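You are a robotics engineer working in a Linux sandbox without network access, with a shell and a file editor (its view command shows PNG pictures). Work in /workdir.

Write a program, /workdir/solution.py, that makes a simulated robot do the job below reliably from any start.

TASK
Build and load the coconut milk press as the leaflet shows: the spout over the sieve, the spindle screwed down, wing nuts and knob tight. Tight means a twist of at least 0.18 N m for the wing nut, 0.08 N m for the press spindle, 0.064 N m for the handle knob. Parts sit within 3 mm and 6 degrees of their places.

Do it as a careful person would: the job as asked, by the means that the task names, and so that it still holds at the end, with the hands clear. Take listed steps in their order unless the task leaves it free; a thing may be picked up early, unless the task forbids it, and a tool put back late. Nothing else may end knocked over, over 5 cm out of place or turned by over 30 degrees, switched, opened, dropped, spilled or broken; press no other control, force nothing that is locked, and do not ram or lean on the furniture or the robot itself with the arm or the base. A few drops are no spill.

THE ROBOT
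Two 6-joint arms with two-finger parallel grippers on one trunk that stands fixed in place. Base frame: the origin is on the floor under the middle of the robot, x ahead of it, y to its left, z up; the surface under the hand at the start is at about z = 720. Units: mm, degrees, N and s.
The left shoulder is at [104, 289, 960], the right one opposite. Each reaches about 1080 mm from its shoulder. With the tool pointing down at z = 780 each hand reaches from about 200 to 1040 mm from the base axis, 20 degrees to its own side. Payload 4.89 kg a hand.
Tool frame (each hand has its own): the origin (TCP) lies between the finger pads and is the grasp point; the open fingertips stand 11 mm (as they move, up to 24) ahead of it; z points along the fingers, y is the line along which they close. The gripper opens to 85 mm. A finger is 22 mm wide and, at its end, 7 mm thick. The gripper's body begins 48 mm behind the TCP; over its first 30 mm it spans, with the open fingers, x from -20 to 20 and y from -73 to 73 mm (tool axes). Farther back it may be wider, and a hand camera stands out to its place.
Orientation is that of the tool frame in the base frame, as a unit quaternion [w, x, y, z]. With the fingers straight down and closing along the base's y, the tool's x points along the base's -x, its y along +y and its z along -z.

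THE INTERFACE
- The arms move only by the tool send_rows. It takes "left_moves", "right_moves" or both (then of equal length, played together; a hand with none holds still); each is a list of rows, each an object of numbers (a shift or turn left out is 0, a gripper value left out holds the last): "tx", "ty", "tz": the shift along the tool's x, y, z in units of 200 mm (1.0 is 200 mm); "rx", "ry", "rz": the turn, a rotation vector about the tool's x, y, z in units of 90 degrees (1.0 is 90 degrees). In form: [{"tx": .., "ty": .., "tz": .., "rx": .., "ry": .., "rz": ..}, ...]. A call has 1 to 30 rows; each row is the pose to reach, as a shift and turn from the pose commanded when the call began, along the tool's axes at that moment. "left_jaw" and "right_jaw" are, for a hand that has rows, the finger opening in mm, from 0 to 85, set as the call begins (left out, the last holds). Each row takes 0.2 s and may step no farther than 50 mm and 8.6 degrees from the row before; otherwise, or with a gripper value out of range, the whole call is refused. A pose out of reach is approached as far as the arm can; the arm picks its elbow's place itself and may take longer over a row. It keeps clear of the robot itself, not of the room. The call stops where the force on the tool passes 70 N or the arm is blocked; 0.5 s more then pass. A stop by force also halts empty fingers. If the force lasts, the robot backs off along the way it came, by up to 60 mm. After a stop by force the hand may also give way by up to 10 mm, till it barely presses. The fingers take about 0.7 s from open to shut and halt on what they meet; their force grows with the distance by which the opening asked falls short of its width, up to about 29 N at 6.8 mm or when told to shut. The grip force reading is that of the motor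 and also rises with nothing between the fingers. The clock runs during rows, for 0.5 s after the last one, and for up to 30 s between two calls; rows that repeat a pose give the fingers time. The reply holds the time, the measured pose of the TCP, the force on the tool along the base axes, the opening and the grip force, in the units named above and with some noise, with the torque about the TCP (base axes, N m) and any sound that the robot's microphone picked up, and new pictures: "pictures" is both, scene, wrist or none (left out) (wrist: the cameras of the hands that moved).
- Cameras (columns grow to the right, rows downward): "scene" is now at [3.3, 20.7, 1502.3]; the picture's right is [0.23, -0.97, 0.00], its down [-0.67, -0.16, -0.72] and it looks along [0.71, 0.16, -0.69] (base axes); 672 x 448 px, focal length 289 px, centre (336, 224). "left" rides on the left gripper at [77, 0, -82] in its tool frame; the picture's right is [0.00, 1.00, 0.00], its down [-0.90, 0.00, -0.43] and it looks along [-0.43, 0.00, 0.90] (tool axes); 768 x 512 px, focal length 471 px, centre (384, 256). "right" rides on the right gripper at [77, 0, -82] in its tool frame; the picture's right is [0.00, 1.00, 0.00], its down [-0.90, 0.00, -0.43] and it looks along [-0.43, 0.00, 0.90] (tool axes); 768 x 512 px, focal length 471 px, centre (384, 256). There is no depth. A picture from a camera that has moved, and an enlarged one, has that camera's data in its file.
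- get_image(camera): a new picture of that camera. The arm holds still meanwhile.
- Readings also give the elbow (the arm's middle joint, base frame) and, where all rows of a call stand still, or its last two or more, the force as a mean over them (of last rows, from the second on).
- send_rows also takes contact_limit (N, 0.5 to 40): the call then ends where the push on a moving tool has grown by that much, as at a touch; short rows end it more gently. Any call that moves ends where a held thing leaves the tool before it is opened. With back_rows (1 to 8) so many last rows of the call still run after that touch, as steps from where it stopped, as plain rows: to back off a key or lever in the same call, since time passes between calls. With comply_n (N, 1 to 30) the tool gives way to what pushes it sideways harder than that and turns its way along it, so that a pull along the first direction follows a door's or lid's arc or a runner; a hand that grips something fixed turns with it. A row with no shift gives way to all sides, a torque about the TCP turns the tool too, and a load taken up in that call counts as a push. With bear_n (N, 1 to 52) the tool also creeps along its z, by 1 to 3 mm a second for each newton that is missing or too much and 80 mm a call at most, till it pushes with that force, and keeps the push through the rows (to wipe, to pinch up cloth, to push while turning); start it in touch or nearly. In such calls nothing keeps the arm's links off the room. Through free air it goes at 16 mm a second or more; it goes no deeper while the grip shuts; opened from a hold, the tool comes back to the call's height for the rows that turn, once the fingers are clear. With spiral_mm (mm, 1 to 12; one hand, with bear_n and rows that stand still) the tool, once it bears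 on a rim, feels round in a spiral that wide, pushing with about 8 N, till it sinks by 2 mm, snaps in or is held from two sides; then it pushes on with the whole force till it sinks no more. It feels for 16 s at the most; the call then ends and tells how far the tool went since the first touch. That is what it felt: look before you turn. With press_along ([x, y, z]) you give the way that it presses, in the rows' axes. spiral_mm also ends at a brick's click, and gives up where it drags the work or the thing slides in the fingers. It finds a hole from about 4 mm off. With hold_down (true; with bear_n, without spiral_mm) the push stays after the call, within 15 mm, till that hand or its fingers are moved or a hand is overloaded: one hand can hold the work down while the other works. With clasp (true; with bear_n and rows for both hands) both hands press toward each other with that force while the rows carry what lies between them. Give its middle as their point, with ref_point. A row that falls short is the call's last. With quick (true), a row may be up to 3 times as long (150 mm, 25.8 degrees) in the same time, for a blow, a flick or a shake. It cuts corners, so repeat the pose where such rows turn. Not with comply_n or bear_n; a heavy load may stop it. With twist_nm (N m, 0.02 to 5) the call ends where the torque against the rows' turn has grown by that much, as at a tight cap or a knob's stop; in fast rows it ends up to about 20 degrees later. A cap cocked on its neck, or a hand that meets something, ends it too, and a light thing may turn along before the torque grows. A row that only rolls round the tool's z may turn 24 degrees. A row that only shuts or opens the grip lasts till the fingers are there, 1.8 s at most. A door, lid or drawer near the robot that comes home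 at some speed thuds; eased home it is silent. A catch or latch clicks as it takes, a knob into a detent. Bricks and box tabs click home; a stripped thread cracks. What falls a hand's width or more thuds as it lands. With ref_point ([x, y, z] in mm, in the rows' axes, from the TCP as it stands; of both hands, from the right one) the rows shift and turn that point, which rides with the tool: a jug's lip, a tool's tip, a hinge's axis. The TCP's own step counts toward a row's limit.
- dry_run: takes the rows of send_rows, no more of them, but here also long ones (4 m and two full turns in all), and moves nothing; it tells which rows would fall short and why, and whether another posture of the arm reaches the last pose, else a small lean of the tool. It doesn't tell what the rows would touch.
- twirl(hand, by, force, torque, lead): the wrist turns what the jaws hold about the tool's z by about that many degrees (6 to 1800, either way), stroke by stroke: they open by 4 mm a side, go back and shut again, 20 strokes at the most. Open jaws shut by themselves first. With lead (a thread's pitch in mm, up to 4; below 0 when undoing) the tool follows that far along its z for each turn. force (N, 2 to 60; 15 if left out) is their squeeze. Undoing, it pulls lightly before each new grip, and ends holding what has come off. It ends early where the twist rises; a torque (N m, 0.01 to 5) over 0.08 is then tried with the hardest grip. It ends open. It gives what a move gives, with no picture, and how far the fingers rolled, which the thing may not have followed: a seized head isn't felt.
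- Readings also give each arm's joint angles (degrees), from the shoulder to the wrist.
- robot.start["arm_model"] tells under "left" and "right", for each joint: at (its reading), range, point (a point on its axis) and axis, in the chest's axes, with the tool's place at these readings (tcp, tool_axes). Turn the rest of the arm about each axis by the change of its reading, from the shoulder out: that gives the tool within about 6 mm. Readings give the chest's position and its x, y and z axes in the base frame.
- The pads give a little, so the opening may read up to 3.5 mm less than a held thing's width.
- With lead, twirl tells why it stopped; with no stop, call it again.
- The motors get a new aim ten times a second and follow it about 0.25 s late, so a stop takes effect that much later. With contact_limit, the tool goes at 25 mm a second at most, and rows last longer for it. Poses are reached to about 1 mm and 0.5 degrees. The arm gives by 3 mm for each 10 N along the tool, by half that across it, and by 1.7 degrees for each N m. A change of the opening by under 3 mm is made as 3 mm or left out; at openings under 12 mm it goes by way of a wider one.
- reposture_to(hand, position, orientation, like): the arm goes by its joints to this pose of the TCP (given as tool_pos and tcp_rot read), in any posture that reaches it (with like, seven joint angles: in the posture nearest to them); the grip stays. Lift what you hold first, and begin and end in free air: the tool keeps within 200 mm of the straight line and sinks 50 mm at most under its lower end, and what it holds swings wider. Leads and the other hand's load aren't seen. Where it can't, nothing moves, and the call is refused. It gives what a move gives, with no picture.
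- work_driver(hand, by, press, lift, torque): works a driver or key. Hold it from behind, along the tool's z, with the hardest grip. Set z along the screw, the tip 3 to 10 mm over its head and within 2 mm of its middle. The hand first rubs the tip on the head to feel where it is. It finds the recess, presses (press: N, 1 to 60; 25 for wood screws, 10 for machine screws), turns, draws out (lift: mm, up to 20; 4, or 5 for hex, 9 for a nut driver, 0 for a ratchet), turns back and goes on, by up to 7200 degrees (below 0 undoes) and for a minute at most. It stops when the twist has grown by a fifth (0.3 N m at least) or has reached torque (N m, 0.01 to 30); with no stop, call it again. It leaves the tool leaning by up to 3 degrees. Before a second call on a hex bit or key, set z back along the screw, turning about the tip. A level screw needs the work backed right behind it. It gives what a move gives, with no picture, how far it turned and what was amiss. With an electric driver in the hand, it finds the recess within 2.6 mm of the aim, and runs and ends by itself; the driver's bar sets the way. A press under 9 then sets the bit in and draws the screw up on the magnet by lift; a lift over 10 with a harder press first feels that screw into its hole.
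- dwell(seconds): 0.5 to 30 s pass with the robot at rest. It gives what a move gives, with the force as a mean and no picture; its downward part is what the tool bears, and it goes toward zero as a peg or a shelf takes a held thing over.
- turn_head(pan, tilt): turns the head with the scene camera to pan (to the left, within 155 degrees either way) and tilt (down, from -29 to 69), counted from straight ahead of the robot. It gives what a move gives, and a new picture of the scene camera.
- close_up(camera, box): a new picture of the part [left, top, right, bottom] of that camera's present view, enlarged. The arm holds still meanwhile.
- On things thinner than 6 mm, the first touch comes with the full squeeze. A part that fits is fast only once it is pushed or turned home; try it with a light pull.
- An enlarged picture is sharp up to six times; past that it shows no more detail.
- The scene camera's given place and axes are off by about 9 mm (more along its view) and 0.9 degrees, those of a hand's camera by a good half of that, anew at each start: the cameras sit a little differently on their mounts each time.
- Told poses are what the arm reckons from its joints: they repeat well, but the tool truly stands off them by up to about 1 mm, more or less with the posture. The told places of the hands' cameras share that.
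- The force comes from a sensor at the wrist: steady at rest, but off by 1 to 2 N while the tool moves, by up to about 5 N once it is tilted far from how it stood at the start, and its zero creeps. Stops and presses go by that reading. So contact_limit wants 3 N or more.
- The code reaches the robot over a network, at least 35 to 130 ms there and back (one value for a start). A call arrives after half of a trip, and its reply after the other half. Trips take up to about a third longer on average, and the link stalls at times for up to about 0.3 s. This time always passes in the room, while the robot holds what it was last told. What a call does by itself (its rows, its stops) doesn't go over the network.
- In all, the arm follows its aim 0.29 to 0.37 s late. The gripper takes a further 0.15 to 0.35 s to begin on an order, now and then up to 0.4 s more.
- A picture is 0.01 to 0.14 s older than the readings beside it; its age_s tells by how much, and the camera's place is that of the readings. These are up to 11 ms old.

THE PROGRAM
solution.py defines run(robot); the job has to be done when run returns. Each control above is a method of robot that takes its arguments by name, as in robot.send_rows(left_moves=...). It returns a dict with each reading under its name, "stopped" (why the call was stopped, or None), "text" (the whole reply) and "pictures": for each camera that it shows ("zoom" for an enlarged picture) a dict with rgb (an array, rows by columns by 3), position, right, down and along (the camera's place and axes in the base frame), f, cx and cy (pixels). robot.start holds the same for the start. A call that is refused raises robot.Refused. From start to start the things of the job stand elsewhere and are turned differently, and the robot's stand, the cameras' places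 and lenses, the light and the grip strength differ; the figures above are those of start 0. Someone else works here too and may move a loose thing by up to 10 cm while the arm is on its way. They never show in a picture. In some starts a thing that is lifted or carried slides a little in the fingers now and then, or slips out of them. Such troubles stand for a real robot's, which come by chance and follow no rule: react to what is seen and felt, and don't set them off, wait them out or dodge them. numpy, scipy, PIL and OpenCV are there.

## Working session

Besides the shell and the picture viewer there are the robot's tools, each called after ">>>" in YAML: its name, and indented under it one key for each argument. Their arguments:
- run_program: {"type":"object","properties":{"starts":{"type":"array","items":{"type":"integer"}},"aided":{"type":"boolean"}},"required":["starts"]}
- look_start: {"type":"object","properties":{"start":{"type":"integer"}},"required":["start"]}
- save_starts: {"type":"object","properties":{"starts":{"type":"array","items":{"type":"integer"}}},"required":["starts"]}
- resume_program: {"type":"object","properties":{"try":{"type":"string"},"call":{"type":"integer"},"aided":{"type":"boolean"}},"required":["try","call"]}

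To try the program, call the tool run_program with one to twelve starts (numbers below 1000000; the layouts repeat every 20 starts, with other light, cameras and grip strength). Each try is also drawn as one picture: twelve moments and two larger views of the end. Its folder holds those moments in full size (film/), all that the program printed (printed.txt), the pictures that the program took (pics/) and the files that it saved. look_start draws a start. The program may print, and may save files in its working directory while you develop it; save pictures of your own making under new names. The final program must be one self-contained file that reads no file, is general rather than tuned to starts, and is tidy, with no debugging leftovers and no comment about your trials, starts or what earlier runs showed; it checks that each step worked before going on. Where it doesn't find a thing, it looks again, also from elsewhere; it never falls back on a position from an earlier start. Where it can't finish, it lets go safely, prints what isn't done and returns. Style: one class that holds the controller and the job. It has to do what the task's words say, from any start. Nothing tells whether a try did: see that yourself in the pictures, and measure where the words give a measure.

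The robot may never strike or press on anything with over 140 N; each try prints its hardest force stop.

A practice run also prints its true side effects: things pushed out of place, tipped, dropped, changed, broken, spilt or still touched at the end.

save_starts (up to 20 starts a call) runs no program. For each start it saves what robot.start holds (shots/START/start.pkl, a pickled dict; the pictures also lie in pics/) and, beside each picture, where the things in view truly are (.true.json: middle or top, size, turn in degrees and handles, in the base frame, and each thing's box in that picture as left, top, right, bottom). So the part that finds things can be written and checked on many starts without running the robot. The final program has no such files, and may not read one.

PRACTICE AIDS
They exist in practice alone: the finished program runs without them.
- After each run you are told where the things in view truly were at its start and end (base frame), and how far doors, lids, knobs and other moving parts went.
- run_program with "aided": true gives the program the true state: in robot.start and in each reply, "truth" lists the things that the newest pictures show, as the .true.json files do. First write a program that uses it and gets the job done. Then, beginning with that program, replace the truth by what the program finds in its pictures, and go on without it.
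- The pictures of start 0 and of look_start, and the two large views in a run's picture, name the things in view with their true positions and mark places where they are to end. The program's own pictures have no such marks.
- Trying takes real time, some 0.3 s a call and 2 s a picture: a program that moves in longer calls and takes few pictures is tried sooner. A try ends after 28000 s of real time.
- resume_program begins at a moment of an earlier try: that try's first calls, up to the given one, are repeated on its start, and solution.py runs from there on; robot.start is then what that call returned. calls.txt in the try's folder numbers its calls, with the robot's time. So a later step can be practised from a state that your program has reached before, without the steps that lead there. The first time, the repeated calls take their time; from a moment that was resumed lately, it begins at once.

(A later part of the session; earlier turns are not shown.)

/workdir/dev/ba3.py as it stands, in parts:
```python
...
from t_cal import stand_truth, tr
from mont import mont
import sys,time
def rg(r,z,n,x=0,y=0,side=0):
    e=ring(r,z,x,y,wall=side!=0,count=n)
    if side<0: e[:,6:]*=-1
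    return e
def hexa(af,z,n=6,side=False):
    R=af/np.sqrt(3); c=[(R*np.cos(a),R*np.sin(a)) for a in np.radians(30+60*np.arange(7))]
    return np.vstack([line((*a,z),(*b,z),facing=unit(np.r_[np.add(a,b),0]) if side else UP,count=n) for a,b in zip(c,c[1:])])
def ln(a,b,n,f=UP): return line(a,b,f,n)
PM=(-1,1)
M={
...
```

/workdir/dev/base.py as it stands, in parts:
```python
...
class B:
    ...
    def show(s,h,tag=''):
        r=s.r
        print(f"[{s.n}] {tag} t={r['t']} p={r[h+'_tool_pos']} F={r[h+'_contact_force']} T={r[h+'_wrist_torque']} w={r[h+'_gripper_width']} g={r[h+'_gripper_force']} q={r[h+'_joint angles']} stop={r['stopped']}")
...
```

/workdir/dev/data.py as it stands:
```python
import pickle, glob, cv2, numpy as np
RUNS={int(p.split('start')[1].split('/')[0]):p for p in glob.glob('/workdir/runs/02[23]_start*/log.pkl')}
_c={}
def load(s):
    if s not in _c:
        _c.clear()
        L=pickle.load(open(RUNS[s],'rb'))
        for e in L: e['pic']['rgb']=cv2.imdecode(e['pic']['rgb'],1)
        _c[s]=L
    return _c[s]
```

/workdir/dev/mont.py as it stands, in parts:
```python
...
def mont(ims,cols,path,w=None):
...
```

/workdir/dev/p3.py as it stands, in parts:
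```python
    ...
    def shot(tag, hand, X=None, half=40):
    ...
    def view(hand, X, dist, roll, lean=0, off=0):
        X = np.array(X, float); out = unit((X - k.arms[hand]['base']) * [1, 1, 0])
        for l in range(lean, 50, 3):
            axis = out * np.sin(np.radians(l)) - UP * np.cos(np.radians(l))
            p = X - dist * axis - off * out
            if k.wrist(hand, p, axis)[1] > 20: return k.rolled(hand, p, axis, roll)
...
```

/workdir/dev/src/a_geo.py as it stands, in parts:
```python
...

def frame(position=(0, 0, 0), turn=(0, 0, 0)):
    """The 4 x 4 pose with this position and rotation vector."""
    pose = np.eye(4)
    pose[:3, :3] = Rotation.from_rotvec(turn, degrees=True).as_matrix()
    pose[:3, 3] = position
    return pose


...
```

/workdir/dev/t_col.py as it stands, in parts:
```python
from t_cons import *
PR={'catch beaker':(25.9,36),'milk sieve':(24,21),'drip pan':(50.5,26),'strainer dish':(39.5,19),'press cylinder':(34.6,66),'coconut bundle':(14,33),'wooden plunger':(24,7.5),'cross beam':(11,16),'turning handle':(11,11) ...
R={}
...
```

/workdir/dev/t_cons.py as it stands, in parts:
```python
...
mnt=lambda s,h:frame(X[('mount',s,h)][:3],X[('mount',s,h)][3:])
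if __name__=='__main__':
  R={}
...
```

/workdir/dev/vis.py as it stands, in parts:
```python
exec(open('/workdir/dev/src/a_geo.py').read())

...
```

```bash
cd /workdir/dev; cp src/a_geo.py old/a_geo.py; sed -i 's#/workdir/dev/src/a_geo.py#/workdir/dev/old/a_geo.py#' vis.py; rm src/a_geo.py
cat > src/a.py <<'E'
"""Builds and loads the coconut milk press.

Every part is found by fitting a model of its edges to pictures of the hand cameras, measured again in
the fingers, set down under a force limit and checked in a further picture. Threads are turned until
the wrist feels the twist asked for. Units: mm, degrees, N; poses are 4 x 4 matrices in the base frame,
and a point of a picture is the complex number column + row * 1j.
"""
import itertools
from types import SimpleNamespace as Record

import cv2
import numpy as np
from numpy.linalg import inv, norm
from scipy.optimize import least_squares
from scipy.spatial import cKDTree
from scipy.spatial.transform import Rotation

TABLE = 720.0
TRAY_FLOOR = 4.0
UP = np.array([0.0, 0.0, 1.0])
BOTH = (-1, 1)
SIDES = {'left': 1, 'right': -1}


# ---------------------------------------------------------------------------------------------- poses

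def unit(vector):
    return vector / norm(vector)


def wrap(angle, period=360.0):
    return (angle + period / 2) % period - period / 2


def sine(angle):
    return np.sin(np.radians(angle))


def frame(position=(0, 0, 0), turn=(0, 0, 0)):
    """The pose with this position and rotation vector."""
    pose = np.eye(4)
    pose[:3, :3] = Rotation.from_rotvec(turn, degrees=True).as_matrix()
    pose[:3, 3] = position
    return pose


def level(x=0.0, y=0.0, z=0.0, yaw=0.0):
    return frame((x, y, z), (0, 0, yaw))


def raised(pose, height):
    return level(z=height) @ pose


def turn_of(pose):
    return Rotation.from_matrix(pose[:3, :3]).as_rotvec(degrees=True)


def yaw_of(pose):
    return np.degrees(np.arctan2(-pose[0, 1], pose[1, 1]))


def tilt_of(pose):
    return np.degrees(np.arccos(np.clip(pose[2, 2], -1, 1)))


def apart(one, other):
    """The level distance between two poses."""
    return norm(one[:2, 3] - other[:2, 3])


def carry(pose, points):
    return points @ pose[:3, :3].T + pose[:3, 3]


def lattice(*axes):
    return np.array(np.meshgrid(*axes, indexing='ij'), float).reshape(len(axes), -1).T


def ticks(half_range, step):
    return np.arange(-(half_range // step), half_range // step + 1) * step


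E
cat > src/b.py <<'E'
# --------------------------------------------------------------------------------------------- shapes
# Edges are rows of point, tangent and the side from which they show. Solids are upright prisms with a
# rounded rectangle as their outline: rows of x, y, yaw, two half lengths, radius, wall, bottom, top.

def ring(radius, z, x=0.0, y=0.0, shows='top'):
    """A level circle that shows from the top, or only on its near or far side."""
    count = int(np.clip(4 * radius, 20, 90))
    angles = (np.arange(count) + 0.5) * 2 * np.pi / count
    outward = np.c_[np.cos(angles), np.sin(angles), np.zeros(count)]
    facing = {'top': 0 * outward + UP, 'near': outward, 'far': -outward}[shows]
    return np.c_[outward * radius + (x, y, z), np.cross(UP, outward), facing]


def line(start, end, facing=UP):
    start, end = np.array(start, float), np.array(end, float)
    count = int(np.clip(norm(end - start) / 1.3, 5, 35))
    shares = (np.arange(count)[:, None] + 0.5) / count
    return np.c_[start + shares * (end - start), np.tile(np.r_[unit(end - start), facing], (count, 1))]


def rectangle(a, b, z, corner=0.0):
    return np.vstack([line((corner - a, s * b, z), (a - corner, s * b, z)) for s in BOTH]
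                     + [line((s * a, corner - b, z), (s * a, b - corner, z)) for s in BOTH])


def hexagon(across_flats, z, shows='top'):
    flat = line((across_flats / 2, -0.29 * across_flats, z), (across_flats / 2, 0.29 * across_flats, z),
                UP if shows == 'top' else (1, 0, 0))
    return np.vstack([edges_at(flat, level(yaw=yaw)) for yaw in range(0, 360, 60)])


def edges_at(edges, pose):
    return np.c_[carry(pose, edges[:, :3]), edges[:, 3:6] @ pose[:3, :3].T, edges[:, 6:] @ pose[:3, :3].T]


def solid(radius, top, a=0.0, b=0.0, x=0.0, y=0.0, wall=1e4, bottom=0.0):
    return np.array([[x, y, 0.0, a, b, radius, wall, bottom, top]])


def solids_at(solids, pose):
    moved = solids.copy()
    moved[:, :2] = carry(pose, solids[:, :3] * (1, 1, 0))[:, :2]
    moved[:, 2] += yaw_of(pose)
    moved[:, 7:] += pose[2, 3]
    return moved


def outside(points, solids):
    """How far each point lies outside the outline of each solid, seen from above."""
    x, y, yaw, a, b, radius = solids.T[:6]
    local = (points[..., :1] - x + 1j * (points[..., 1:2] - y)) * np.exp(-1j * np.radians(yaw))
    dx, dy = abs(local.real) - a, abs(local.imag) - b
    return np.hypot(dx.clip(0), dy.clip(0)) + np.maximum(dx, dy).clip(None, 0) - radius


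def needed_rise(points, solids, beside, above):
    """How far the points have to rise to pass beside or above all solids by these margins."""
    points = points[points[:, 2] < solids[:, 8].max() + above]
    distance = outside(points, solids)
    close = np.maximum(distance, -solids[:, 6] - distance) < beside
    return np.max(solids[:, 8] + above - points[:, 2:], where=close, initial=0.0)


def in_sight(edges, solids, eye):
    """The edges that no solid hides from the eye."""
    shown = np.ones(len(edges), bool)
    points = edges[:, :3]
    for one in solids:
        wall, bottom, top = one[6:]
        heights = np.linspace(np.maximum(points[:, 2], bottom), top, 12)
        rays = points + (eye - points) * ((heights - points[:, 2]) / (eye[2] - points[:, 2]))[..., None]
        distance = outside(rays, one[None])[..., 0]
        shown &= (points[:, 2] > top - 3) | (distance.min(0) > -1) | (distance.max(0) < 1 - wall)
    return edges[shown]


def tip_reach(opening):
    """How far the fingertips stand ahead of the TCP."""
    return np.interp(opening, (0, 12, 25, 40, 56, 70, 85), (24.2, 24.5, 23.9, 22.7, 20.0, 16.6, 11.0))


def block(*bounds):
    return lattice(*(np.linspace(low, high, int((high - low) / 8) + 2) for low, high in bounds))


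def finger_points(opening, side):
    tip, pad = tip_reach(opening), opening / 2
    return np.vstack([block((-11, 11), (pad, pad + 7), (tip - 5.5, tip)),
                      block((-11, 11), (pad, pad + 14), (tip - 39, tip - 5.5)),
                      block((-20, 20), (pad + 8, 63 + opening / 8.5), (-90, -15))]) * (1, side, 1)


def hand_points(opening):
    """Points all over the gripper and its camera, in the tool's frame."""
    return np.vstack([finger_points(opening, side) for side in BOTH]
                     + [block((-20, 20), (-45, 45), (-56, -48)), block((-54, 98), (-16, 16), (-98, -83)),
                        block((-38, 38), (-38, 38), (-110, -102)), block((-38, 38), (-38, 38), (-165, -160))])


def grip(width, tips, squeeze=0.0, yaws=range(0, 360, 15), offset=0.0):
    """A way to hold a part: the height of the fingertips over its foot, and the headings that the hand
    may have. With an offset, the hand stands that far off the part's axis along its closing line."""
    return Record(width=width, tips=tips, squeeze=squeeze, yaws=yaws, offset=offset, open=min(width + 11, 85))


def holding(way, yaw, lean, side=1):
    """The tool's pose in the frame of the part that it holds, leaning about its closing line."""
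    return (level(yaw=yaw) @ level(0, way.offset, way.tips + 11 * abs(sine(lean)) + 4 * sine(90 - lean))
            @ level(yaw=90 - 90 * side) @ frame(turn=(0, 180 - lean, 0)) @ level(z=4 - tip_reach(way.width)))


def shape(rings, solids, tint, probe, lines=(), period=0, **more):
    """A kind of thing. Its rings are round about its axis; its tint shows on the probe, a circle given as
    radius and height; it looks the same after a turn by period, which is 0 for a round thing."""
    edges, solids = np.vstack([*rings, *lines]), np.vstack(solids)
    hull = np.vstack([edges[:, :3], edges[:, :3] * (1, 1, 0)])
    return Record(**{**dict(rings=np.vstack(rings), edges=edges, solids=solids, hull=hull, tint=tint,
                            probe=ring(*probe)[:, :3], period=period, height=solids[:, 8].max(),
                            support=0.6, count=1, entry=0.0, fall=0.0, high_grip=None, thread=None), **more})


def thread(pitch, twist, snug):
    """A thread of six turns. The running down ends at the twist snug, the tightening at twist (N m)."""
    return Record(pitch=pitch, turns=6, twist=twist, snug=snug)


# Tints: bounds of log(red / green), log(blue / green) and brightness.
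TEAL = ((-2.0, -0.25), (-0.3, 0.25), (20, 256))
WHITE = ((-0.25, 0.15), (-0.25, 0.2), (70, 256))
STEEL = ((-0.4, 0.15), (-0.25, 0.3), (35, 256))
ORANGE = ((0.1, 1.2), (-2.0, -0.08), (60, 256))
BLUE = ((-1.8, -0.1), (0.1, 1.2), (40, 256))
BROWN = ((0.03, 0.8), (-1.0, 0.08), (15, 256))
RED = ((0.12, 2.5), (-0.4, 0.3), (20, 256))
BRASS = ((-0.1, 0.7), (-2.5, 0.03), (25, 256))
BLACK = ((-0.35, 0.25), (-0.25, 0.35), (0, 80))

POSTS = (-88.0, 88.0)
STAND = shape(
    rings=[ring(58.2, 61.6), ring(54.7, 61.6)],
    lines=[ring(27.8, 16.8, y=-96), ring(24.2, 16.8, y=-96), rectangle(115, 60, 55.7)]
    + [ring(radius, z, x=x) for x in POSTS for radius, z in ((7.1, 164.9), (3.0, 194.9))],
    solids=[solid(0, 58, 115, 60), solid(0, 14, 115, 40, y=-100), solid(58, 62, wall=3),
            solid(27.5, 17, y=-96, wall=3)]
    + [solid(radius, top, x=x) for x in POSTS for radius, top in ((7, 165), (4, 195))],
    tint=BROWN, probe=(40, 58), period=360, support=0.5)
TRAY = Record(edges=rectangle(137.3, 149.8, 9.5, corner=25), solids=solid(12, 12, 125.5, 138, wall=5))
HOLDER = solid(16, 22)

# entry: how far a part slides into its place; fall: how far over its place it may be let go, where the
# fingers can't follow it in; high_grip: a way to shift it where the proper grip is blocked.
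BEAKER = shape(
    rings=[ring(27.6, 36), ring(24.15, 36), ring(22.2, 0, shows='near')], solids=[solid(27.6, 36, wall=3.4)],
    tint=WHITE, probe=(25.9, 36), hand='left', grip=grip(54, 18, squeeze=49), entry=3)
SIEVE = shape(
    rings=[ring(29.1, 21), ring(19.35, 21), ring(29.1, 14.2, shows='near')], solids=[solid(29, 21, wall=9.7)],
    tint=ORANGE, probe=(24, 21), hand='left', grip=grip(57.6, 11, squeeze=52), entry=14)
PAN = shape(
    rings=[ring(52.1, 26.1), ring(48.8, 26.1)],
    lines=[line((s * 3.8, -56, 6.1), (s * 3.8, -84, 6.1)) for s in BOTH] + [line((-3, -86.5, 6), (3, -86.5, 6))],
    solids=[solid(52.1, 26, wall=3.3), solid(4, 10, b=15, y=-68, bottom=2)],
    tint=STEEL, probe=(50.5, 26), period=360, support=0.5, hand='left', entry=4,
    grip=grip(4, 9, yaws=[0] + [s * yaw for s in BOTH for yaw in (22, 68, 90, 112, 158)], offset=50.5))
DISH = shape(
    rings=[ring(40.6, 18.8), ring(38.4, 18.8), ring(40.3, 0, shows='near')], solids=[solid(40.6, 19, wall=2.2)],
    tint=BLUE, probe=(39.5, 19), hand='left', grip=grip(80.8, 12.5, squeeze=74), entry=22, fall=18)
CYLINDER = shape(
    rings=[ring(36.2, 66), ring(33, 66), ring(36.2, 0, shows='near')], solids=[solid(36.2, 66, wall=3.2)],
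    tint=STEEL, probe=(34.6, 66), hand='left', grip=grip(72, 44, squeeze=65), entry=17)
BUNDLE = shape(
    rings=[ring(27.65, 25.1, shows='far'), ring(27.8, 4.8, shows='near'), ring(6.3, 36.5)],
    solids=[solid(28, 36)], tint=WHITE, probe=(14, 33), support=0.35,
    hand='left', grip=grip(55.6, 16, squeeze=52), entry=66, fall=62)
PLUNGER = shape(
    rings=[ring(32.2, 7.4), ring(10.7, 39.3), ring(31.8, 0, shows='near')], solids=[solid(32, 8), solid(11, 40)],
    tint=BROWN, probe=(24, 7.5), hand='right', grip=grip(22, 28, squeeze=15), entry=30, fall=10)
BEAM = shape(
    rings=[ring(6.55, 15.4)], lines=[rectangle(104.9, 14.9, 15.3)] + [ring(4.7, 15.3, x=x) for x in POSTS],
    solids=[solid(0, 16, 105, 15)], tint=RED, probe=(11, 16), period=180, hand='right', entry=30,
    grip=grip(30, 2.5, yaws=(0, 180)), high_grip=grip(30, 9.5, yaws=(0, 180)))
NUT = shape(
    rings=[ring(8.55, 9.6), ring(4.2, 9.6)],
    lines=[line((s * 11, t * 1.85, 19.4), (s * 17, t * 1.85, 20.2)) for s in BOTH for t in BOTH],
    solids=[solid(8.5, 10), solid(2, 21, a=17, bottom=4)], tint=STEEL, probe=(6.4, 10), period=180, count=2,
    hand='right', entry=6.5, thread=thread(1.25, twist=0.3, snug=0.1),
    grip=grip(16.7, 1.5, yaws=(0, 180)), high_grip=grip(4, 11.5, yaws=(0, 180)))
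SPINDLE = shape(
    rings=[ring(13.6, 58.8), ring(13.6, 45, shows='near'), ring(2, 80.8)],
    lines=[hexagon(13, 68.3), hexagon(10.5, 69.8), hexagon(13, 58.8, shows='near')],
    solids=[solid(13.6, 59, bottom=45), solid(7.4, 70), solid(3, 81)], tint=BRASS, probe=(10.8, 59), period=60,
    support=0.45, hand='right', grip=grip(26.8, 46), entry=27.5, thread=thread(1.75, twist=0.15, snug=0.08))
HANDLE = shape(
    rings=[ring(14.05, 10.4)],
    lines=[hexagon(13.4, 10.4)] + [line((s * 57.6, -4, 8.9), (s * 57.6, 4, 8.9)) for s in BOTH]
    + [line((s * 16, t * 5.7, 8.9), (s * 56, t * 5.7, 8.9)) for s in BOTH for t in BOTH],
    solids=[solid(14, 11), solid(6, 10, a=52)], tint=RED, probe=(11, 11), period=180, hand='right', entry=22,
    grip=grip(28.2, 1.5, yaws=(0, 180)), high_grip=grip(28.2, 6.5, yaws=(0, 180)))
KNOB = shape(
    rings=[ring(12.5, 14.3), ring(12.5, 0, shows='near')], solids=[solid(13, 18)], tint=BLACK, probe=(9, 16),
    support=0.5, hand='right', entry=5, thread=thread(1.0, twist=0.12, snug=0.08),
    grip=grip(25.4, 2), high_grip=grip(25.4, 9))

# The leaflet's steps: the part, its place in the stand's frame, and the step that it is centred on.
STEPS = [Record(name=name, part=part, place=level(*place), base=base) for name, part, place, base in (
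    ('catch beaker', BEAKER, (0, -96, 14), None),
    ('milk sieve', SIEVE, (0, -96, 36), 'catch beaker'),
    ('drip pan', PAN, (0, 0, 58), None),
    ('strainer dish', DISH, (0, 0, 62), 'drip pan'),
    ('press cylinder', CYLINDER, (0, 0, 67), 'strainer dish'),
    ('coconut bundle', BUNDLE, (0, 0, 67), 'press cylinder'),
    ('plunger', PLUNGER, (0, 0, 103), 'press cylinder'),
    ('cross beam', BEAM, (0, 0, 165), None),
    ('first wing nut', NUT, (POSTS[0], 0, 181), None),
    ('second wing nut', NUT, (POSTS[1], 0, 181), None),
    ('press spindle', SPINDLE, (0, 0, 143.3), 'cross beam'),
    ('turning handle', HANDLE, (0, 0, 202.8), 'press spindle'),
    ('handle knob', KNOB, (0, 0, 214), 'press spindle'))]


E
cat > src/c.py <<'E'
# --------------------------------------------------------------------------------------------- vision

def camera_of(shot, mount=np.eye(4)):
    """The camera of a picture; mount is the correction of its told pose."""
    told = np.eye(4)
    told[:3] = np.c_[shot['right'], shot['down'], shot['along'], shot['position']]
    told = frame(told[:3, 3], turn_of(told))
    return Record(told=told, pose=told @ mount, f=shot['f'], centre=shot['cx'] + 1j * shot['cy'],
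                  free=np.ones(shot['rgb'].shape[:2], np.uint8))


def develop(shot, mount=np.eye(4)):
    """A picture with its camera and the places and directions of the edges in it."""
    picture = camera_of(shot, mount)
    picture.rgb = cv2.GaussianBlur(shot['rgb'].astype(np.float32), (0, 0), 1.0)
    tensor = ((cv2.Sobel(picture.rgb, -1, 1, 0) + 1j * cv2.Sobel(picture.rgb, -1, 0, 1)) ** 2).sum(2)
    strength, normal = np.sqrt(abs(tensor)).astype(np.float32), np.exp(0.5j * np.angle(tensor))
    rows, columns = np.indices(strength.shape)
    pixel = columns + 1j * rows
    ahead, behind = (cv2.remap(strength, at.real.astype(np.float32), at.imag.astype(np.float32), cv2.INTER_LINEAR)
                     for at in (pixel + normal, pixel - normal))
    grain = max(np.median(strength), 1.0)
    crest = (strength > ahead) & (strength > behind) & (strength > 2.5 * grain)
    strength, ahead, behind, picture.normals = strength[crest], ahead[crest], behind[crest], normal[crest]
    summit = (ahead - behind) / (2 * (2 * strength - ahead - behind))
    picture.spots = pixel[crest] + (0.5 + 0.5j) + picture.normals * summit
    picture.weights = strength ** 2 / (strength ** 2 + (4 * grain) ** 2)
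    picture.tree = cKDTree(np.c_[picture.spots.real, picture.spots.imag])
    picture.field = np.zeros((*crest.shape, 1), np.complex64)
    picture.field[crest, 0] = picture.weights * picture.normals ** 2
    return picture


def project(picture, points, pose=None):
    pose = picture.pose if pose is None else pose
    seen = (points - pose[:3, 3]) @ pose[:3, :3]
    return picture.centre + picture.f * (seen[..., 0] + 1j * seen[..., 1]) / np.maximum(seen[..., 2], 10.0)


def pixels_per_mm(picture, point):
    return picture.f / max((point - picture.pose[:3, 3]) @ picture.pose[:3, 2], 50.0)


def sample(image, pixels):
    """The values of an image at these points, and whether each point lies within it."""
    rows, columns = image.shape[:2]
    inside = (abs(pixels.real - columns / 2) < columns / 2 - 3) & (abs(pixels.imag - rows / 2) < rows / 2 - 3)
    pixels = np.where(inside, pixels, 0)
    return image[pixels.imag.astype(int), pixels.real.astype(int)], inside


def blank_out(picture, points):
    """Marks the part of a picture that a body with these points covers."""
    pixels = project(picture, points)
    cv2.fillConvexPoly(picture.free, cv2.convexHull(np.c_[pixels.real, pixels.imag].astype(np.int32)), 0)


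def has_tint(colours, tint):
    red, green, blue = np.moveaxis(np.log(colours + 5), -1, 0)
    values = red - green, blue - green, colours.max(-1)
    return np.all([(low < value) & (value < high) for value, (low, high) in zip(values, tint)], axis=0)


def trace(picture, edges, shifts=np.zeros(3)):
    """Where the edges lie in a picture, their normals there, which of them show, and how many ought to."""
    points = edges[:, :3] + shifts[..., None, :]
    pixels = project(picture, points)
    normals = 1j * (project(picture, points + 0.1 * edges[:, 3:6]) - pixels)
    free, inside = sample(picture.free, pixels)
    facing = ((picture.pose[:3, 3] - points) * edges[:, 6:]).sum(-1) > 0
    shown = facing & inside & (free > 0)
    return pixels, normals / np.maximum(abs(normals), 1e-9), shown, np.maximum(shown.sum(-1), facing.sum(-1) / 2 + 1)


def agreement(picture, edges, pose, turns, shifts, step):
    """How well the picture's edges agree with the model, to within step, for each turn and each shift."""
    blur = max(0.6 * step * pixels_per_mm(picture, pose[:3, 3]), 1.0)
    field = cv2.GaussianBlur(picture.field.view(np.float32), (0, 0), blur).view(np.complex64)[..., 0] * 2.5 * blur
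    edges, scores = edges[::1 + len(edges) // 120], []
    for turn in turns:
        turned = edges_at(edges, pose @ frame(turn=turn))
        for some in np.array_split(shifts @ pose[:3, :3].T, 1 + len(shifts) // 4000):
            pixels, normals, shown, due = trace(picture, turned, some)
            along = (sample(field, pixels)[0] * normals.conj() ** 2).real.clip(-0.3, 1)
            scores.append((along * shown).sum(-1) / due)
    return np.concatenate(scores).reshape(len(turns), -1)


def home_in(picture, edges, pose, shift, turn):
    """The best pose within these shifts along, and turns about, the axes of the given one."""
    lever = np.radians(np.percentile(norm(edges[:, :2], axis=1), 90))
    ranges = np.r_[shift, np.multiply(turn, lever)]
    step = max(np.max(shift) / 8, 1.5)
    while True:
        shifts, turns = (lattice(*(ticks(half, step) for half in three)) for three in (ranges[:3], ranges[3:]))
        scores = agreement(picture, edges, pose, turns / lever, shifts, step)
        best_turn, best_shift = np.unravel_index(scores.argmax(), scores.shape)
        pose = pose @ frame(shifts[best_shift], turns[best_turn] / lever)
        if step * pixels_per_mm(picture, pose[:3, 3]) < 4:
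            return pose
        ranges, step = np.minimum(ranges, step), step / 2


def match(picture, edges, pose, reach):
    """Pairs each point of the model with a like edge of the picture within reach (in pixels)."""
    pixels, normals, shown, due = trace(picture, edges_at(edges, pose))
    distance, near = picture.tree.query(np.c_[pixels.real, pixels.imag], k=12)
    crosswise = normals.conj()[:, None]
    alike = ((abs((picture.normals[near] * crosswise).real) > 0.9) & (distance < reach + 1)
             & (abs(((picture.spots[near] - pixels[:, None]) * crosswise).real) < reach))
    merit = alike * picture.weights[near] / (1 + (distance / reach) ** 2)
    paired = shown & alike.any(1)
    best = near[np.arange(len(near)), merit.argmax(1)][paired]
    return Record(picture=picture, points=edges[paired, :3], normals=normals[paired], spots=picture.spots[best],
                  weights=picture.weights[best], support=paired.sum() / due)


def misfit(pairs, pose, camera=None):
    pixels = project(pairs.picture, carry(pose, pairs.points), camera)
    return pairs.weights * ((pixels - pairs.spots) * pairs.normals.conj()).real


def solve(residuals, values):
    return least_squares(residuals, values, loss='soft_l1', f_scale=0.4, max_nfev=15).x


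def fit(picture, edges, guess, spread):
    """The pose near the guess that fits best, and the share of the edges that the picture bears out.
    spread tells how far each of the three shifts and three turns may be off; 0 holds it."""
    spread, values = np.array(spread, float), np.zeros(6)
    fine = max(1.3, 0.25 * pixels_per_mm(picture, guess[:3, 3]))

    def moved(by):
        return guess @ frame(by[:3] * spread[:3], by[3:] * spread[3:])

    for reach in (fine + 3, fine + 1.5, fine + 0.5, fine):
        pairs = match(picture, edges, moved(values), reach)
        values = solve(lambda by: np.r_[misfit(pairs, moved(by)), by], values)
    return moved(values), match(picture, edges, moved(values), fine).support


def measure(picture, part, expected, shift, turn, axes=None):
    """The pose of a part near the expected one, or None. The ranges hold along the given axes, else
    along the part's own. A part that is near the expected height and tilt is taken to be at them."""
    axes = expected if axes is None else axes
    inner = inv(axes) @ expected
    rough = home_in(picture, edges_at(part.edges, inner), axes, shift, turn) @ inner
    twist = 3 if part.period else 0
    pose, support = fit(picture, part.edges, rough, (2, 2, 2, 1, 1, twist))
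    off = inv(expected) @ pose
    if abs(off[2, 3]) < 1.8 and tilt_of(off) < 3:
        flat = expected @ level(off[0, 3], off[1, 3], 0, yaw_of(off))
        sight = inv(flat) @ picture.pose[:, 3]
        flat = flat @ level(*(-off[2, 3] * sight[:2] / (sight[2] - part.height)))
        pose, flat_support = fit(picture, part.edges, flat, (2, 2, 0, 0, 0, twist))
        support = max(support, flat_support)
    return pose if support >= part.support else None


def detect(picture, part, middle, radius, floor_at):
    """The poses of all things of a kind that stand within radius of middle, the surest first."""
    step = max(norm(part.rings[0, :2]) / 10, 2.5)
    shifts = lattice(ticks(radius, step), ticks(radius, step), [0])
    shifts = shifts[sample(picture.free, project(picture, carry(middle, shifts) + part.probe[0, 2] * UP))[1]]
    scores = agreement(picture, part.rings[::1 + len(part.rings) // 45], middle, [(0, 0, 0)], shifts, step)[0]
    found = []
    for _ in range(30):
        best = scores.argmax()
        if scores[best] < 0.2 or len(found) >= part.count + 3:
            break
        scores[norm(shifts - shifts[best], axis=1) < 12] = 0
        pose = home_in(picture, part.rings, middle @ frame(shifts[best]), (step, step, 0), (0, 0, 0))
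        colours, inside = sample(picture.rgb, project(picture, carry(pose, part.probe)))
        if inside.any() and has_tint(np.median(colours[inside], axis=0), part.tint):
            pose[2, 3] = floor_at(pose)
            pose = home_in(picture, part.edges, pose, (3, 3, 0), (0, 0, part.period / 2))
            found.append(fit(picture, part.edges, pose, (2, 2, 0, 0, 0, 3 if part.period else 0)))
    return [pose for pose, support in sorted(found, key=lambda one: -one[1]) if support >= part.support]


def calibrate(pictures, edges, poses):
    """From pictures of one thing and its pose in each: its true pose and the camera's mount."""
    first, values = poses[0], np.zeros(9)
    leeway = np.array([10, 10, 10, 1.2, 1.2, 1.2])

    def unpack(by):
        return first @ level(by[0], by[1], 0, by[2]), frame(by[3:6], by[6:])

    def residuals(by):
        thing, mount = unpack(by)
        return np.concatenate([misfit(one, thing, one.picture.told @ mount) for one in pairs] + [by[3:] / leeway])

    for reach in (2, 2, 3, 2, 1.5, 1.3):
        pairs = [match(picture, edges, pose, reach) for picture, pose in zip(pictures, poses)]
        values = solve(residuals, solve(residuals, values))
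        pose, mount = unpack(values)
        poses = [pose] * len(pictures)
        for picture in pictures:
            picture.pose = picture.told @ mount
    return pose, mount, min(one.support for one in pairs)


E
cat > t_det.py <<'E'
import time,pickle,sys
exec(''.join(open(f'/workdir/dev/src/{k}.py').read() for k in 'abc'))
from data import *
sv=pickle.load(open('ba3.pkl','rb')); X=sv['X']; prior=sv['prior']
mnt=lambda s,h:frame(X[('mount',s,h)][:3],X[('mount',s,h)][3:])
NM={'catch beaker':BEAKER,'milk sieve':SIEVE,'drip pan':PAN,'strainer dish':DISH,'press cylinder':CYLINDER,'coconut bundle':BUNDLE,'wooden plunger':PLUNGER,'cross beam':BEAM,'turning handle':HANDLE,'wing nut':NUT,'press spindle':SPINDLE,'handle knob':KNOB,'press stand':STAND}
def pic(s,e):
    p=develop(e['pic'],mnt(s,e['hand']))
    for sd in BOTH:
        f=finger_points(e['jaw'],sd); blank_out(p,carry(e['tool'],f[f[:,2]>-40]))
    return p
if __name__=='__main__':
  R={};T={}
  for s in [int(a) for a in sys.argv[1:]] or sorted(RUNS):
    L=load(s)
    for e in L:
        if not(e['tag'].startswith('tray') or e['tag']=='stand0'): continue
        h=e['hand']; p=pic(s,e)
        for n,part in NM.items():
            if (n=='press stand')!=(e['tag']=='stand0') or getattr(part,'hand',h)!=h: continue
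            tr=[prior[k]@level(*X[k]) for k in prior if k[1]==s and k[2]==h and k[3]==n]
            if not tr: continue
            mid=level(780,tr[0][1,3]+30,722)
            fl=lambda P:min(tr,key=lambda t:apart(t,P))[2,3]
            t0=time.time(); F=detect(p,part,mid,280,fl); T.setdefault(n,[]).append(time.time()-t0)
            vis=[t for t in tr if (lambda q:q[2].sum()/q[3]>.99 and q[2].sum()>.8*(trace(p,edges_at(part.edges,t))[0].size*.6))(trace(p,edges_at(part.edges,t)))]
            r=R.setdefault(n,dict(hit=[],miss=[],false=[],yaw=[]))
            for t in vis:
                m=[f for f in F if apart(f,t)<3]
                if m:
                    r['hit'].append(fit(p,part.edges,m[0],(1,1,0,0,0,0))[1])
                    if part.period: r['yaw'].append(abs(wrap(yaw_of(m[0])-yaw_of(t),part.period)))
                else: r['miss'].append((s,e['tag'],round(fit(p,part.edges,t,(1,1,0,0,0,1))[1],2)))
            for i,f in enumerate(F):
                if min(apart(f,t) for t in tr)>3: r['false'].append((s,e['tag'],i,f[:2,3].round().tolist(),round(float(fit(p,part.edges,f,(1,1,0,0,0,0))[1]),2)))
  for n,r in R.items(): print(n,'hits',len(r['hit']),'sup',np.percentile(r['hit'],[0,20,50]).round(2),'yawmax %.1f'%max(r['yaw']+[0]),'t %.1f'%np.mean(T[n]),'MISS',r['miss'][:5],'FALSE',len(r['false']),r['false'][:4])
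E
time python3 t_det.py 20 21 22 24 25 27 28 32 35 37
```

```text
press stand hits 20 sup [0.85 0.89 0.91] yawmax 0.0 t 0.8 MISS [] FALSE 24 [(20, 'stand0', 1, [788.0, 113.0], 0.63), (20, 'stand0', 2, [793.0, 117.0], 0.6), (20, 'stand0', 1, [789.0, 116.0], 0.61), (21, 'stand0', 3, [747.0, 7.0], 0.56)]
catch beaker hits 17 sup [0.81 0.89 0.93] yawmax 0.0 t 0.2 MISS [] FALSE 4 [(22, 'tray1', 1, [750.0, 176.0], 0.65), (25, 'tray0', 1, [703.0, 463.0], 0.63), (25, 'tray0', 2, [831.0, 216.0], 0.61), (32, 'tray0', 1, [795.0, 23.0], 0.63)]
milk sieve hits 17 sup [0.86 0.87 0.9 ] yawmax 0.0 t 0.2 MISS [] FALSE 2 [(24, 'tray0', 1, [763.0, 199.0], 0.68), (37, 'tray0', 1, [771.0, 217.0], 0.69)]
drip pan hits 18 sup [0.73 0.79 0.82] yawmax 171.3 t 0.5 MISS [(24, 'tray1', np.float64(0.68))] FALSE 18 [(20, 'tray0', 1, [815.0, 545.0], 0.52), (22, 'tray0', 1, [850.0, 495.0], 0.58), (22, 'tray0', 2, [836.0, 494.0], 0.54), (22, 'tray1', 1, [850.0, 495.0], 0.6)]
strainer dish hits 17 sup [0.75 0.77 0.83] yawmax 0.0 t 0.2 MISS [] FALSE 4 [(20, 'tray0', 1, [858.0, 431.0], 0.59), (24, 'tray1', 1, [860.0, 188.0], 0.61), (25, 'tray0', 1, [849.0, 412.0], 0.94), (32, 'tray0', 1, [873.0, 221.0], 0.79)]
press cylinder hits 18 sup [0.85 0.91 0.95] yawmax 0.0 t 0.1 MISS [] FALSE 1 [(20, 'tray1', 1, [864.0, 436.0], 0.61)]
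coconut bundle hits 20 sup [0.8  0.88 0.93] yawmax 0.0 t 0.2 MISS [] FALSE 49 [(20, 'tray0', 1, [699.0, 364.0], 0.75), (20, 'tray0', 2, [687.0, 375.0], 0.42), (20, 'tray1', 1, [691.0, 362.0], 0.7), (20, 'tray1', 2, [687.0, 353.0], 0.57)]
wooden plunger hits 20 sup [0.9  0.95 0.99] yawmax 0.0 t 0.2 MISS [] FALSE 1 [(20, 'tray0', 1, [1038.0, 29.0], 0.65)]
cross beam hits 18 sup [0.99 1.   1.  ] yawmax 0.1 t 0.4 MISS [] FALSE 1 [(22, 'tray0', 1, [1028.0, 143.0], 0.61)]
turning handle hits 19 sup [0.71 0.87 0.94] yawmax 2.0 t 0.3 MISS [] FALSE 0 []
wing nut hits 32 sup [0.77 0.92 0.93] yawmax 48.8 t 0.2 MISS [] FALSE 10 [(22, 'tray0', 1, [1042.0, 160.0], 0.63), (22, 'tray0', 2, [1031.0, 148.0], 0.59), (27, 'tray0', 2, [1038.0, -49.0], 0.77), (27, 'tray0', 3, [1048.0, -16.0], 0.73)]
press spindle hits 18 sup [0.74 0.77 0.8 ] yawmax 7.6 t 0.2 MISS [] FALSE 7 [(20, 'tray0', 1, [1036.0, 24.0], 0.53), (20, 'tray0', 2, [1036.0, -51.0], 0.5), (22, 'tray0', 1, [978.0, 103.0], 0.5), (22, 'tray1', 1, [967.0, 46.0], 0.47)]
handle knob hits 17 sup [0.7  0.81 0.88] yawmax 0.0 t 0.2 MISS [] FALSE 10 [(20, 'tray0', 1, [956.0, -314.0], 0.52), (22, 'tray0', 1, [830.0, -484.0], 0.69), (22, 'tray0', 2, [1002.0, -485.0], 0.57), (24, 'tray0', 1, [870.0, -667.0], 0.64)]
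real	1m25.860s
user	1m24.506s
sys	0m0.418s
```

```bash
cd /workdir/dev; python3 - <<'E'
s=open('src/c.py').read()
old=s[s.index("    crosswise = normals.conj()[:, None]"):s.index("def misfit")]
new='''    crosswise = normals.conj()[:, None]
    across = ((picture.spots[near] - pixels[:, None]) * crosswise).real
    alike = (abs((picture.normals[near] * crosswise).real) > 0.9) & (distance < reach + 1) & shown[:, None]
    merit = alike * picture.weights[near] * (1 - (across / reach) ** 2).clip(0)
    paired = merit.any(1)
    best = near[np.arange(len(near)), merit.argmax(1)][paired]
    return Record(picture=picture, points=edges[paired, :3], normals=normals[paired], spots=picture.spots[best],
                  weights=picture.weights[best], support=merit.max(1).sum() / due)


'''
s=s.replace(old,new); open('src/c.py','w').write(s)
s=open('t_det.py').read()
s=s.replace("if __name__=='__main__':","""from mont import mont
def over(p,raw,edges,pose,crop=None):
    im=raw.copy(); px,_,sh,_=trace(p,edges_at(edges,pose))
    if crop:
        c=project(p,pose[:3,3]+[0,0,10]); k=200/(crop*pixels_per_mm(p,pose[:3,3]))
        im=cv2.warpAffine(im,np.array([[k,0,200-k*(c.real-.5)],[0,k,200-k*(c.imag-.5)]]),(400,400),flags=cv2.INTER_CUBIC); px=(px-c)*k+200.5+200.5j
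    for q in px[sh]: cv2.circle(im,(int((q.real-.5)*16),int((q.imag-.5)*16)),18,(0,255,0),-1,cv2.LINE_AA,4)
    return im
if __name__=='__main__':
  bad=[]
  for P in NM.values(): P.support=.3""")
s=s.replace("F=detect(p,part,mid,280,fl);","F=[f for f in detect(p,part,mid,280,fl) if f[0,3]<970][:part.count+1];")
s=s.replace("                else: r['miss']","                    if part.period and r['yaw'][-1]>4: bad.append(over(p,e['pic']['rgb'],part.edges,m[0],100 if part is PAN else 30))\n                else: bad.append(over(p,e['pic']['rgb'],part.edges,t,100)); r['miss']")
s=s.replace("'FALSE',len(r['false']),r['false'][:4])","'FALSE',len(r['false']),sorted(r['false'],key=lambda f:-f[-1])[:3])\n  if bad: mont(bad[:8],4,'/workdir/v/a.png')")
s=s.replace("if min(apart(f,t) for t in tr)>3:","if min(apart(f,t) for t in tr)>15:")
open('t_det.py','w').write(s)
E
time python3 t_det.py 20 21 22 24 25 27 28 32 35 37
```

```text
press stand hits 20 sup [0.77 0.82 0.84] yawmax 0.0 t 0.8 MISS [] FALSE 0 []
catch beaker hits 17 sup [0.7  0.77 0.83] yawmax 0.0 t 0.2 MISS [] FALSE 19 [(22, 'tray1', 1, [750.0, 176.0], 0.51), (25, 'tray0', 1, [831.0, 216.0], 0.47), (32, 'tray0', 1, [795.0, 23.0], 0.47)]
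milk sieve hits 17 sup [0.79 0.81 0.82] yawmax 0.0 t 0.2 MISS [] FALSE 8 [(27, 'tray0', 1, [727.0, 108.0], 0.4), (22, 'tray1', 1, [755.0, 155.0], 0.39), (35, 'tray0', 1, [631.0, -21.0], 0.39)]
drip pan hits 18 sup [0.58 0.68 0.74] yawmax 171.3 t 0.5 MISS [(24, 'tray1', np.float64(0.55))] FALSE 3 [(37, 'tray0', 1, [857.0, 349.0], 0.35), (35, 'tray1', 1, [589.0, 660.0], 0.32), (20, 'tray1', 0, [879.0, 423.0], 0.31)]
strainer dish hits 17 sup [0.56 0.61 0.7 ] yawmax 0.0 t 0.2 MISS [] FALSE 0 []
press cylinder hits 18 sup [0.74 0.78 0.82] yawmax 0.0 t 0.1 MISS [] FALSE 3 [(20, 'tray1', 1, [864.0, 436.0], 0.45), (24, 'tray1', 1, [862.0, 194.0], 0.33), (37, 'tray0', 1, [677.0, 220.0], 0.31)]
coconut bundle hits 20 sup [0.66 0.72 0.76] yawmax 0.0 t 0.2 MISS [] FALSE 19 [(25, 'tray0', 1, [669.0, 379.0], 0.61), (37, 'tray0', 1, [691.0, 215.0], 0.58), (20, 'tray0', 1, [699.0, 364.0], 0.57)]
wooden plunger hits 20 sup [0.7  0.76 0.79] yawmax 0.0 t 0.2 MISS [] FALSE 9 [(37, 'tray1', 1, [825.0, 42.0], 0.44), (22, 'tray0', 1, [850.0, 166.0], 0.39), (35, 'tray0', 1, [903.0, -140.0], 0.38)]
cross beam hits 18 sup [0.84 0.9  0.94] yawmax 0.1 t 0.4 MISS [] FALSE 6 [(28, 'tray0', 1, [888.0, -255.0], 0.35), (32, 'tray0', 1, [909.0, -215.0], 0.34), (20, 'tray1', 1, [846.0, -24.0], 0.31)]
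turning handle hits 19 sup [0.55 0.74 0.77] yawmax 2.6 t 0.3 MISS [] FALSE 5 [(24, 'tray1', 1, [779.0, -490.0], 0.42), (35, 'tray0', 1, [854.0, 3.0], 0.41), (27, 'tray0', 1, [895.0, -75.0], 0.31)]
wing nut hits 32 sup [0.64 0.81 0.87] yawmax 48.8 t 0.2 MISS [] FALSE 11 [(35, 'tray0', 2, [845.0, 8.0], 0.53), (21, 'tray0', 2, [815.0, -141.0], 0.51), (37, 'tray0', 2, [826.0, -207.0], 0.48)]
press spindle hits 18 sup [0.62 0.68 0.73] yawmax 8.6 t 0.2 MISS [] FALSE 3 [(22, 'tray1', 1, [967.0, 46.0], 0.39), (27, 'tray1', 1, [944.0, -12.0], 0.36), (28, 'tray1', 1, [762.0, -110.0], 0.34)]
handle knob hits 17 sup [0.54 0.59 0.71] yawmax 0.0 t 0.2 MISS [] FALSE 13 [(22, 'tray0', 1, [830.0, -484.0], 0.43), (24, 'tray1', 1, [924.0, -678.0], 0.41), (37, 'tray0', 1, [890.0, -666.0], 0.4)]
real	1m29.015s
user	1m27.963s
sys	0m0.398s
```

View /workdir/v/a.png

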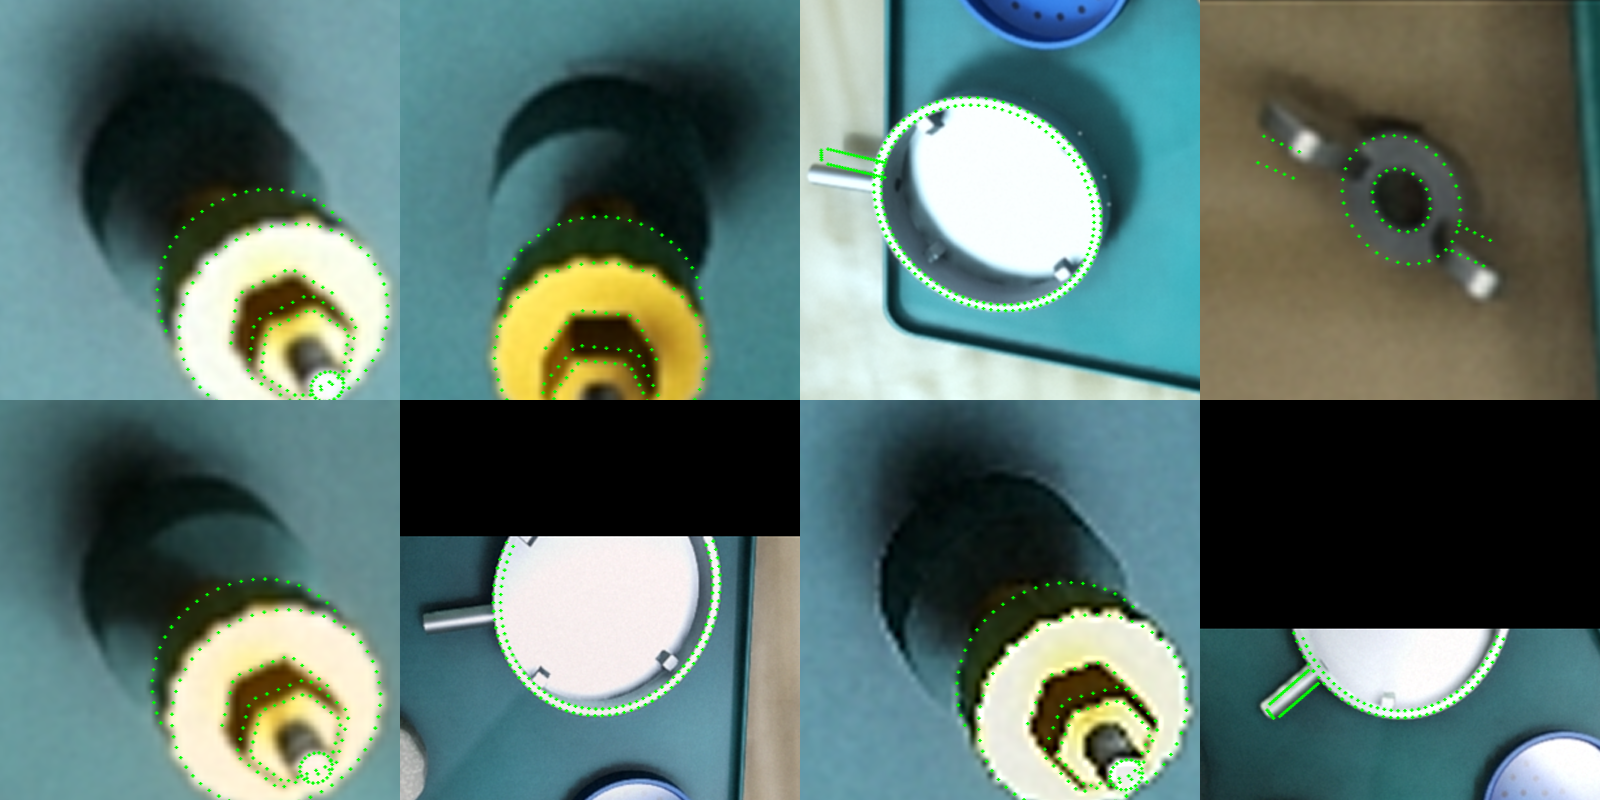

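```bash
cd /workdir/dev; cat > t_prof.py <<'E'
from t_det import *
ims=[]
# pan lugs, rectified at z=14; nut wings, rectified in the plane of the wing's near face
for s in (20,21,25,28,32,37):
    for e in load(s):
        if e['zoom'] and 'pan' in e['tag'] and len(ims)<3:
            p=pic(s,e); k=[k for k in prior if k[1]==s and k[2]=='left' and k[3]=='drip pan'][0]; P=prior[k]@level(*X[k])
            g=np.stack(np.meshgrid(np.arange(-60,60,.25),np.arange(60,-60,-.25)),-1); px=project(p,carry(P,np.concatenate([g,0*g[...,:1]+14],-1)))
            im=cv2.remap(e['pic']['rgb'],(px.real-.5).astype(np.float32),(px.imag-.5).astype(np.float32),cv2.INTER_CUBIC)
            for a in (45,135,225,315):
                c=carry(level(yaw=a),np.array([[48.8,3,0],[41.3,3,0],[41.3,-3,0],[48.8,-3,0]])); cv2.polylines(im,[np.int32(np.c_[c[:,0]+60,60-c[:,1]]*4*16)],False,(255,0,0),1,cv2.LINE_AA,4)
            ims.append(im)
C=[]
for s in sorted(RUNS):
    for e in load(s):
        if e['hand']!='right' or not e['tag'].startswith('hover'): continue
        p=camera_of(e['pic'],mnt(s,'right'))
        for k in prior:
            if k[1]==s and k[2]=='right' and k[3]=='wing nut':
                P=prior[k]@level(*X[k]); d=(inv(P)@p.pose)[:3,3]; q=project(p,P[:3,3])
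                if 80<q.real<690 and 60<q.imag<330: C.append((abs(d[1])/norm(d)*pixels_per_mm(p,P[:3,3]),e['pic']['rgb'],p,P,np.sign(d[1])))
    C=sorted(C,key=lambda c:-c[0])[:3]
for _,rgb,p,P,sg in C:
    x,z=np.meshgrid(np.arange(-24,24,.1),np.arange(36,-12,-.1)); px=project(p,carry(P,np.stack([x,0*x+2*sg,z],-1)))
    im=cv2.remap(rgb,(px.real-.5).astype(np.float32),(px.imag-.5).astype(np.float32),cv2.INTER_CUBIC); im=np.clip(im*(170/np.percentile(im,95)),0,255).astype(np.uint8)
    for a in range(-20,21,5):
        for b in range(0,26,5): cv2.circle(im,(240+10*a,360-10*b),1,(255,0,0),-1)
    ims.append(im)
mont(ims,3,'/workdir/v/a.png')
E
python3 t_prof.py
```

```text
(no output)
```

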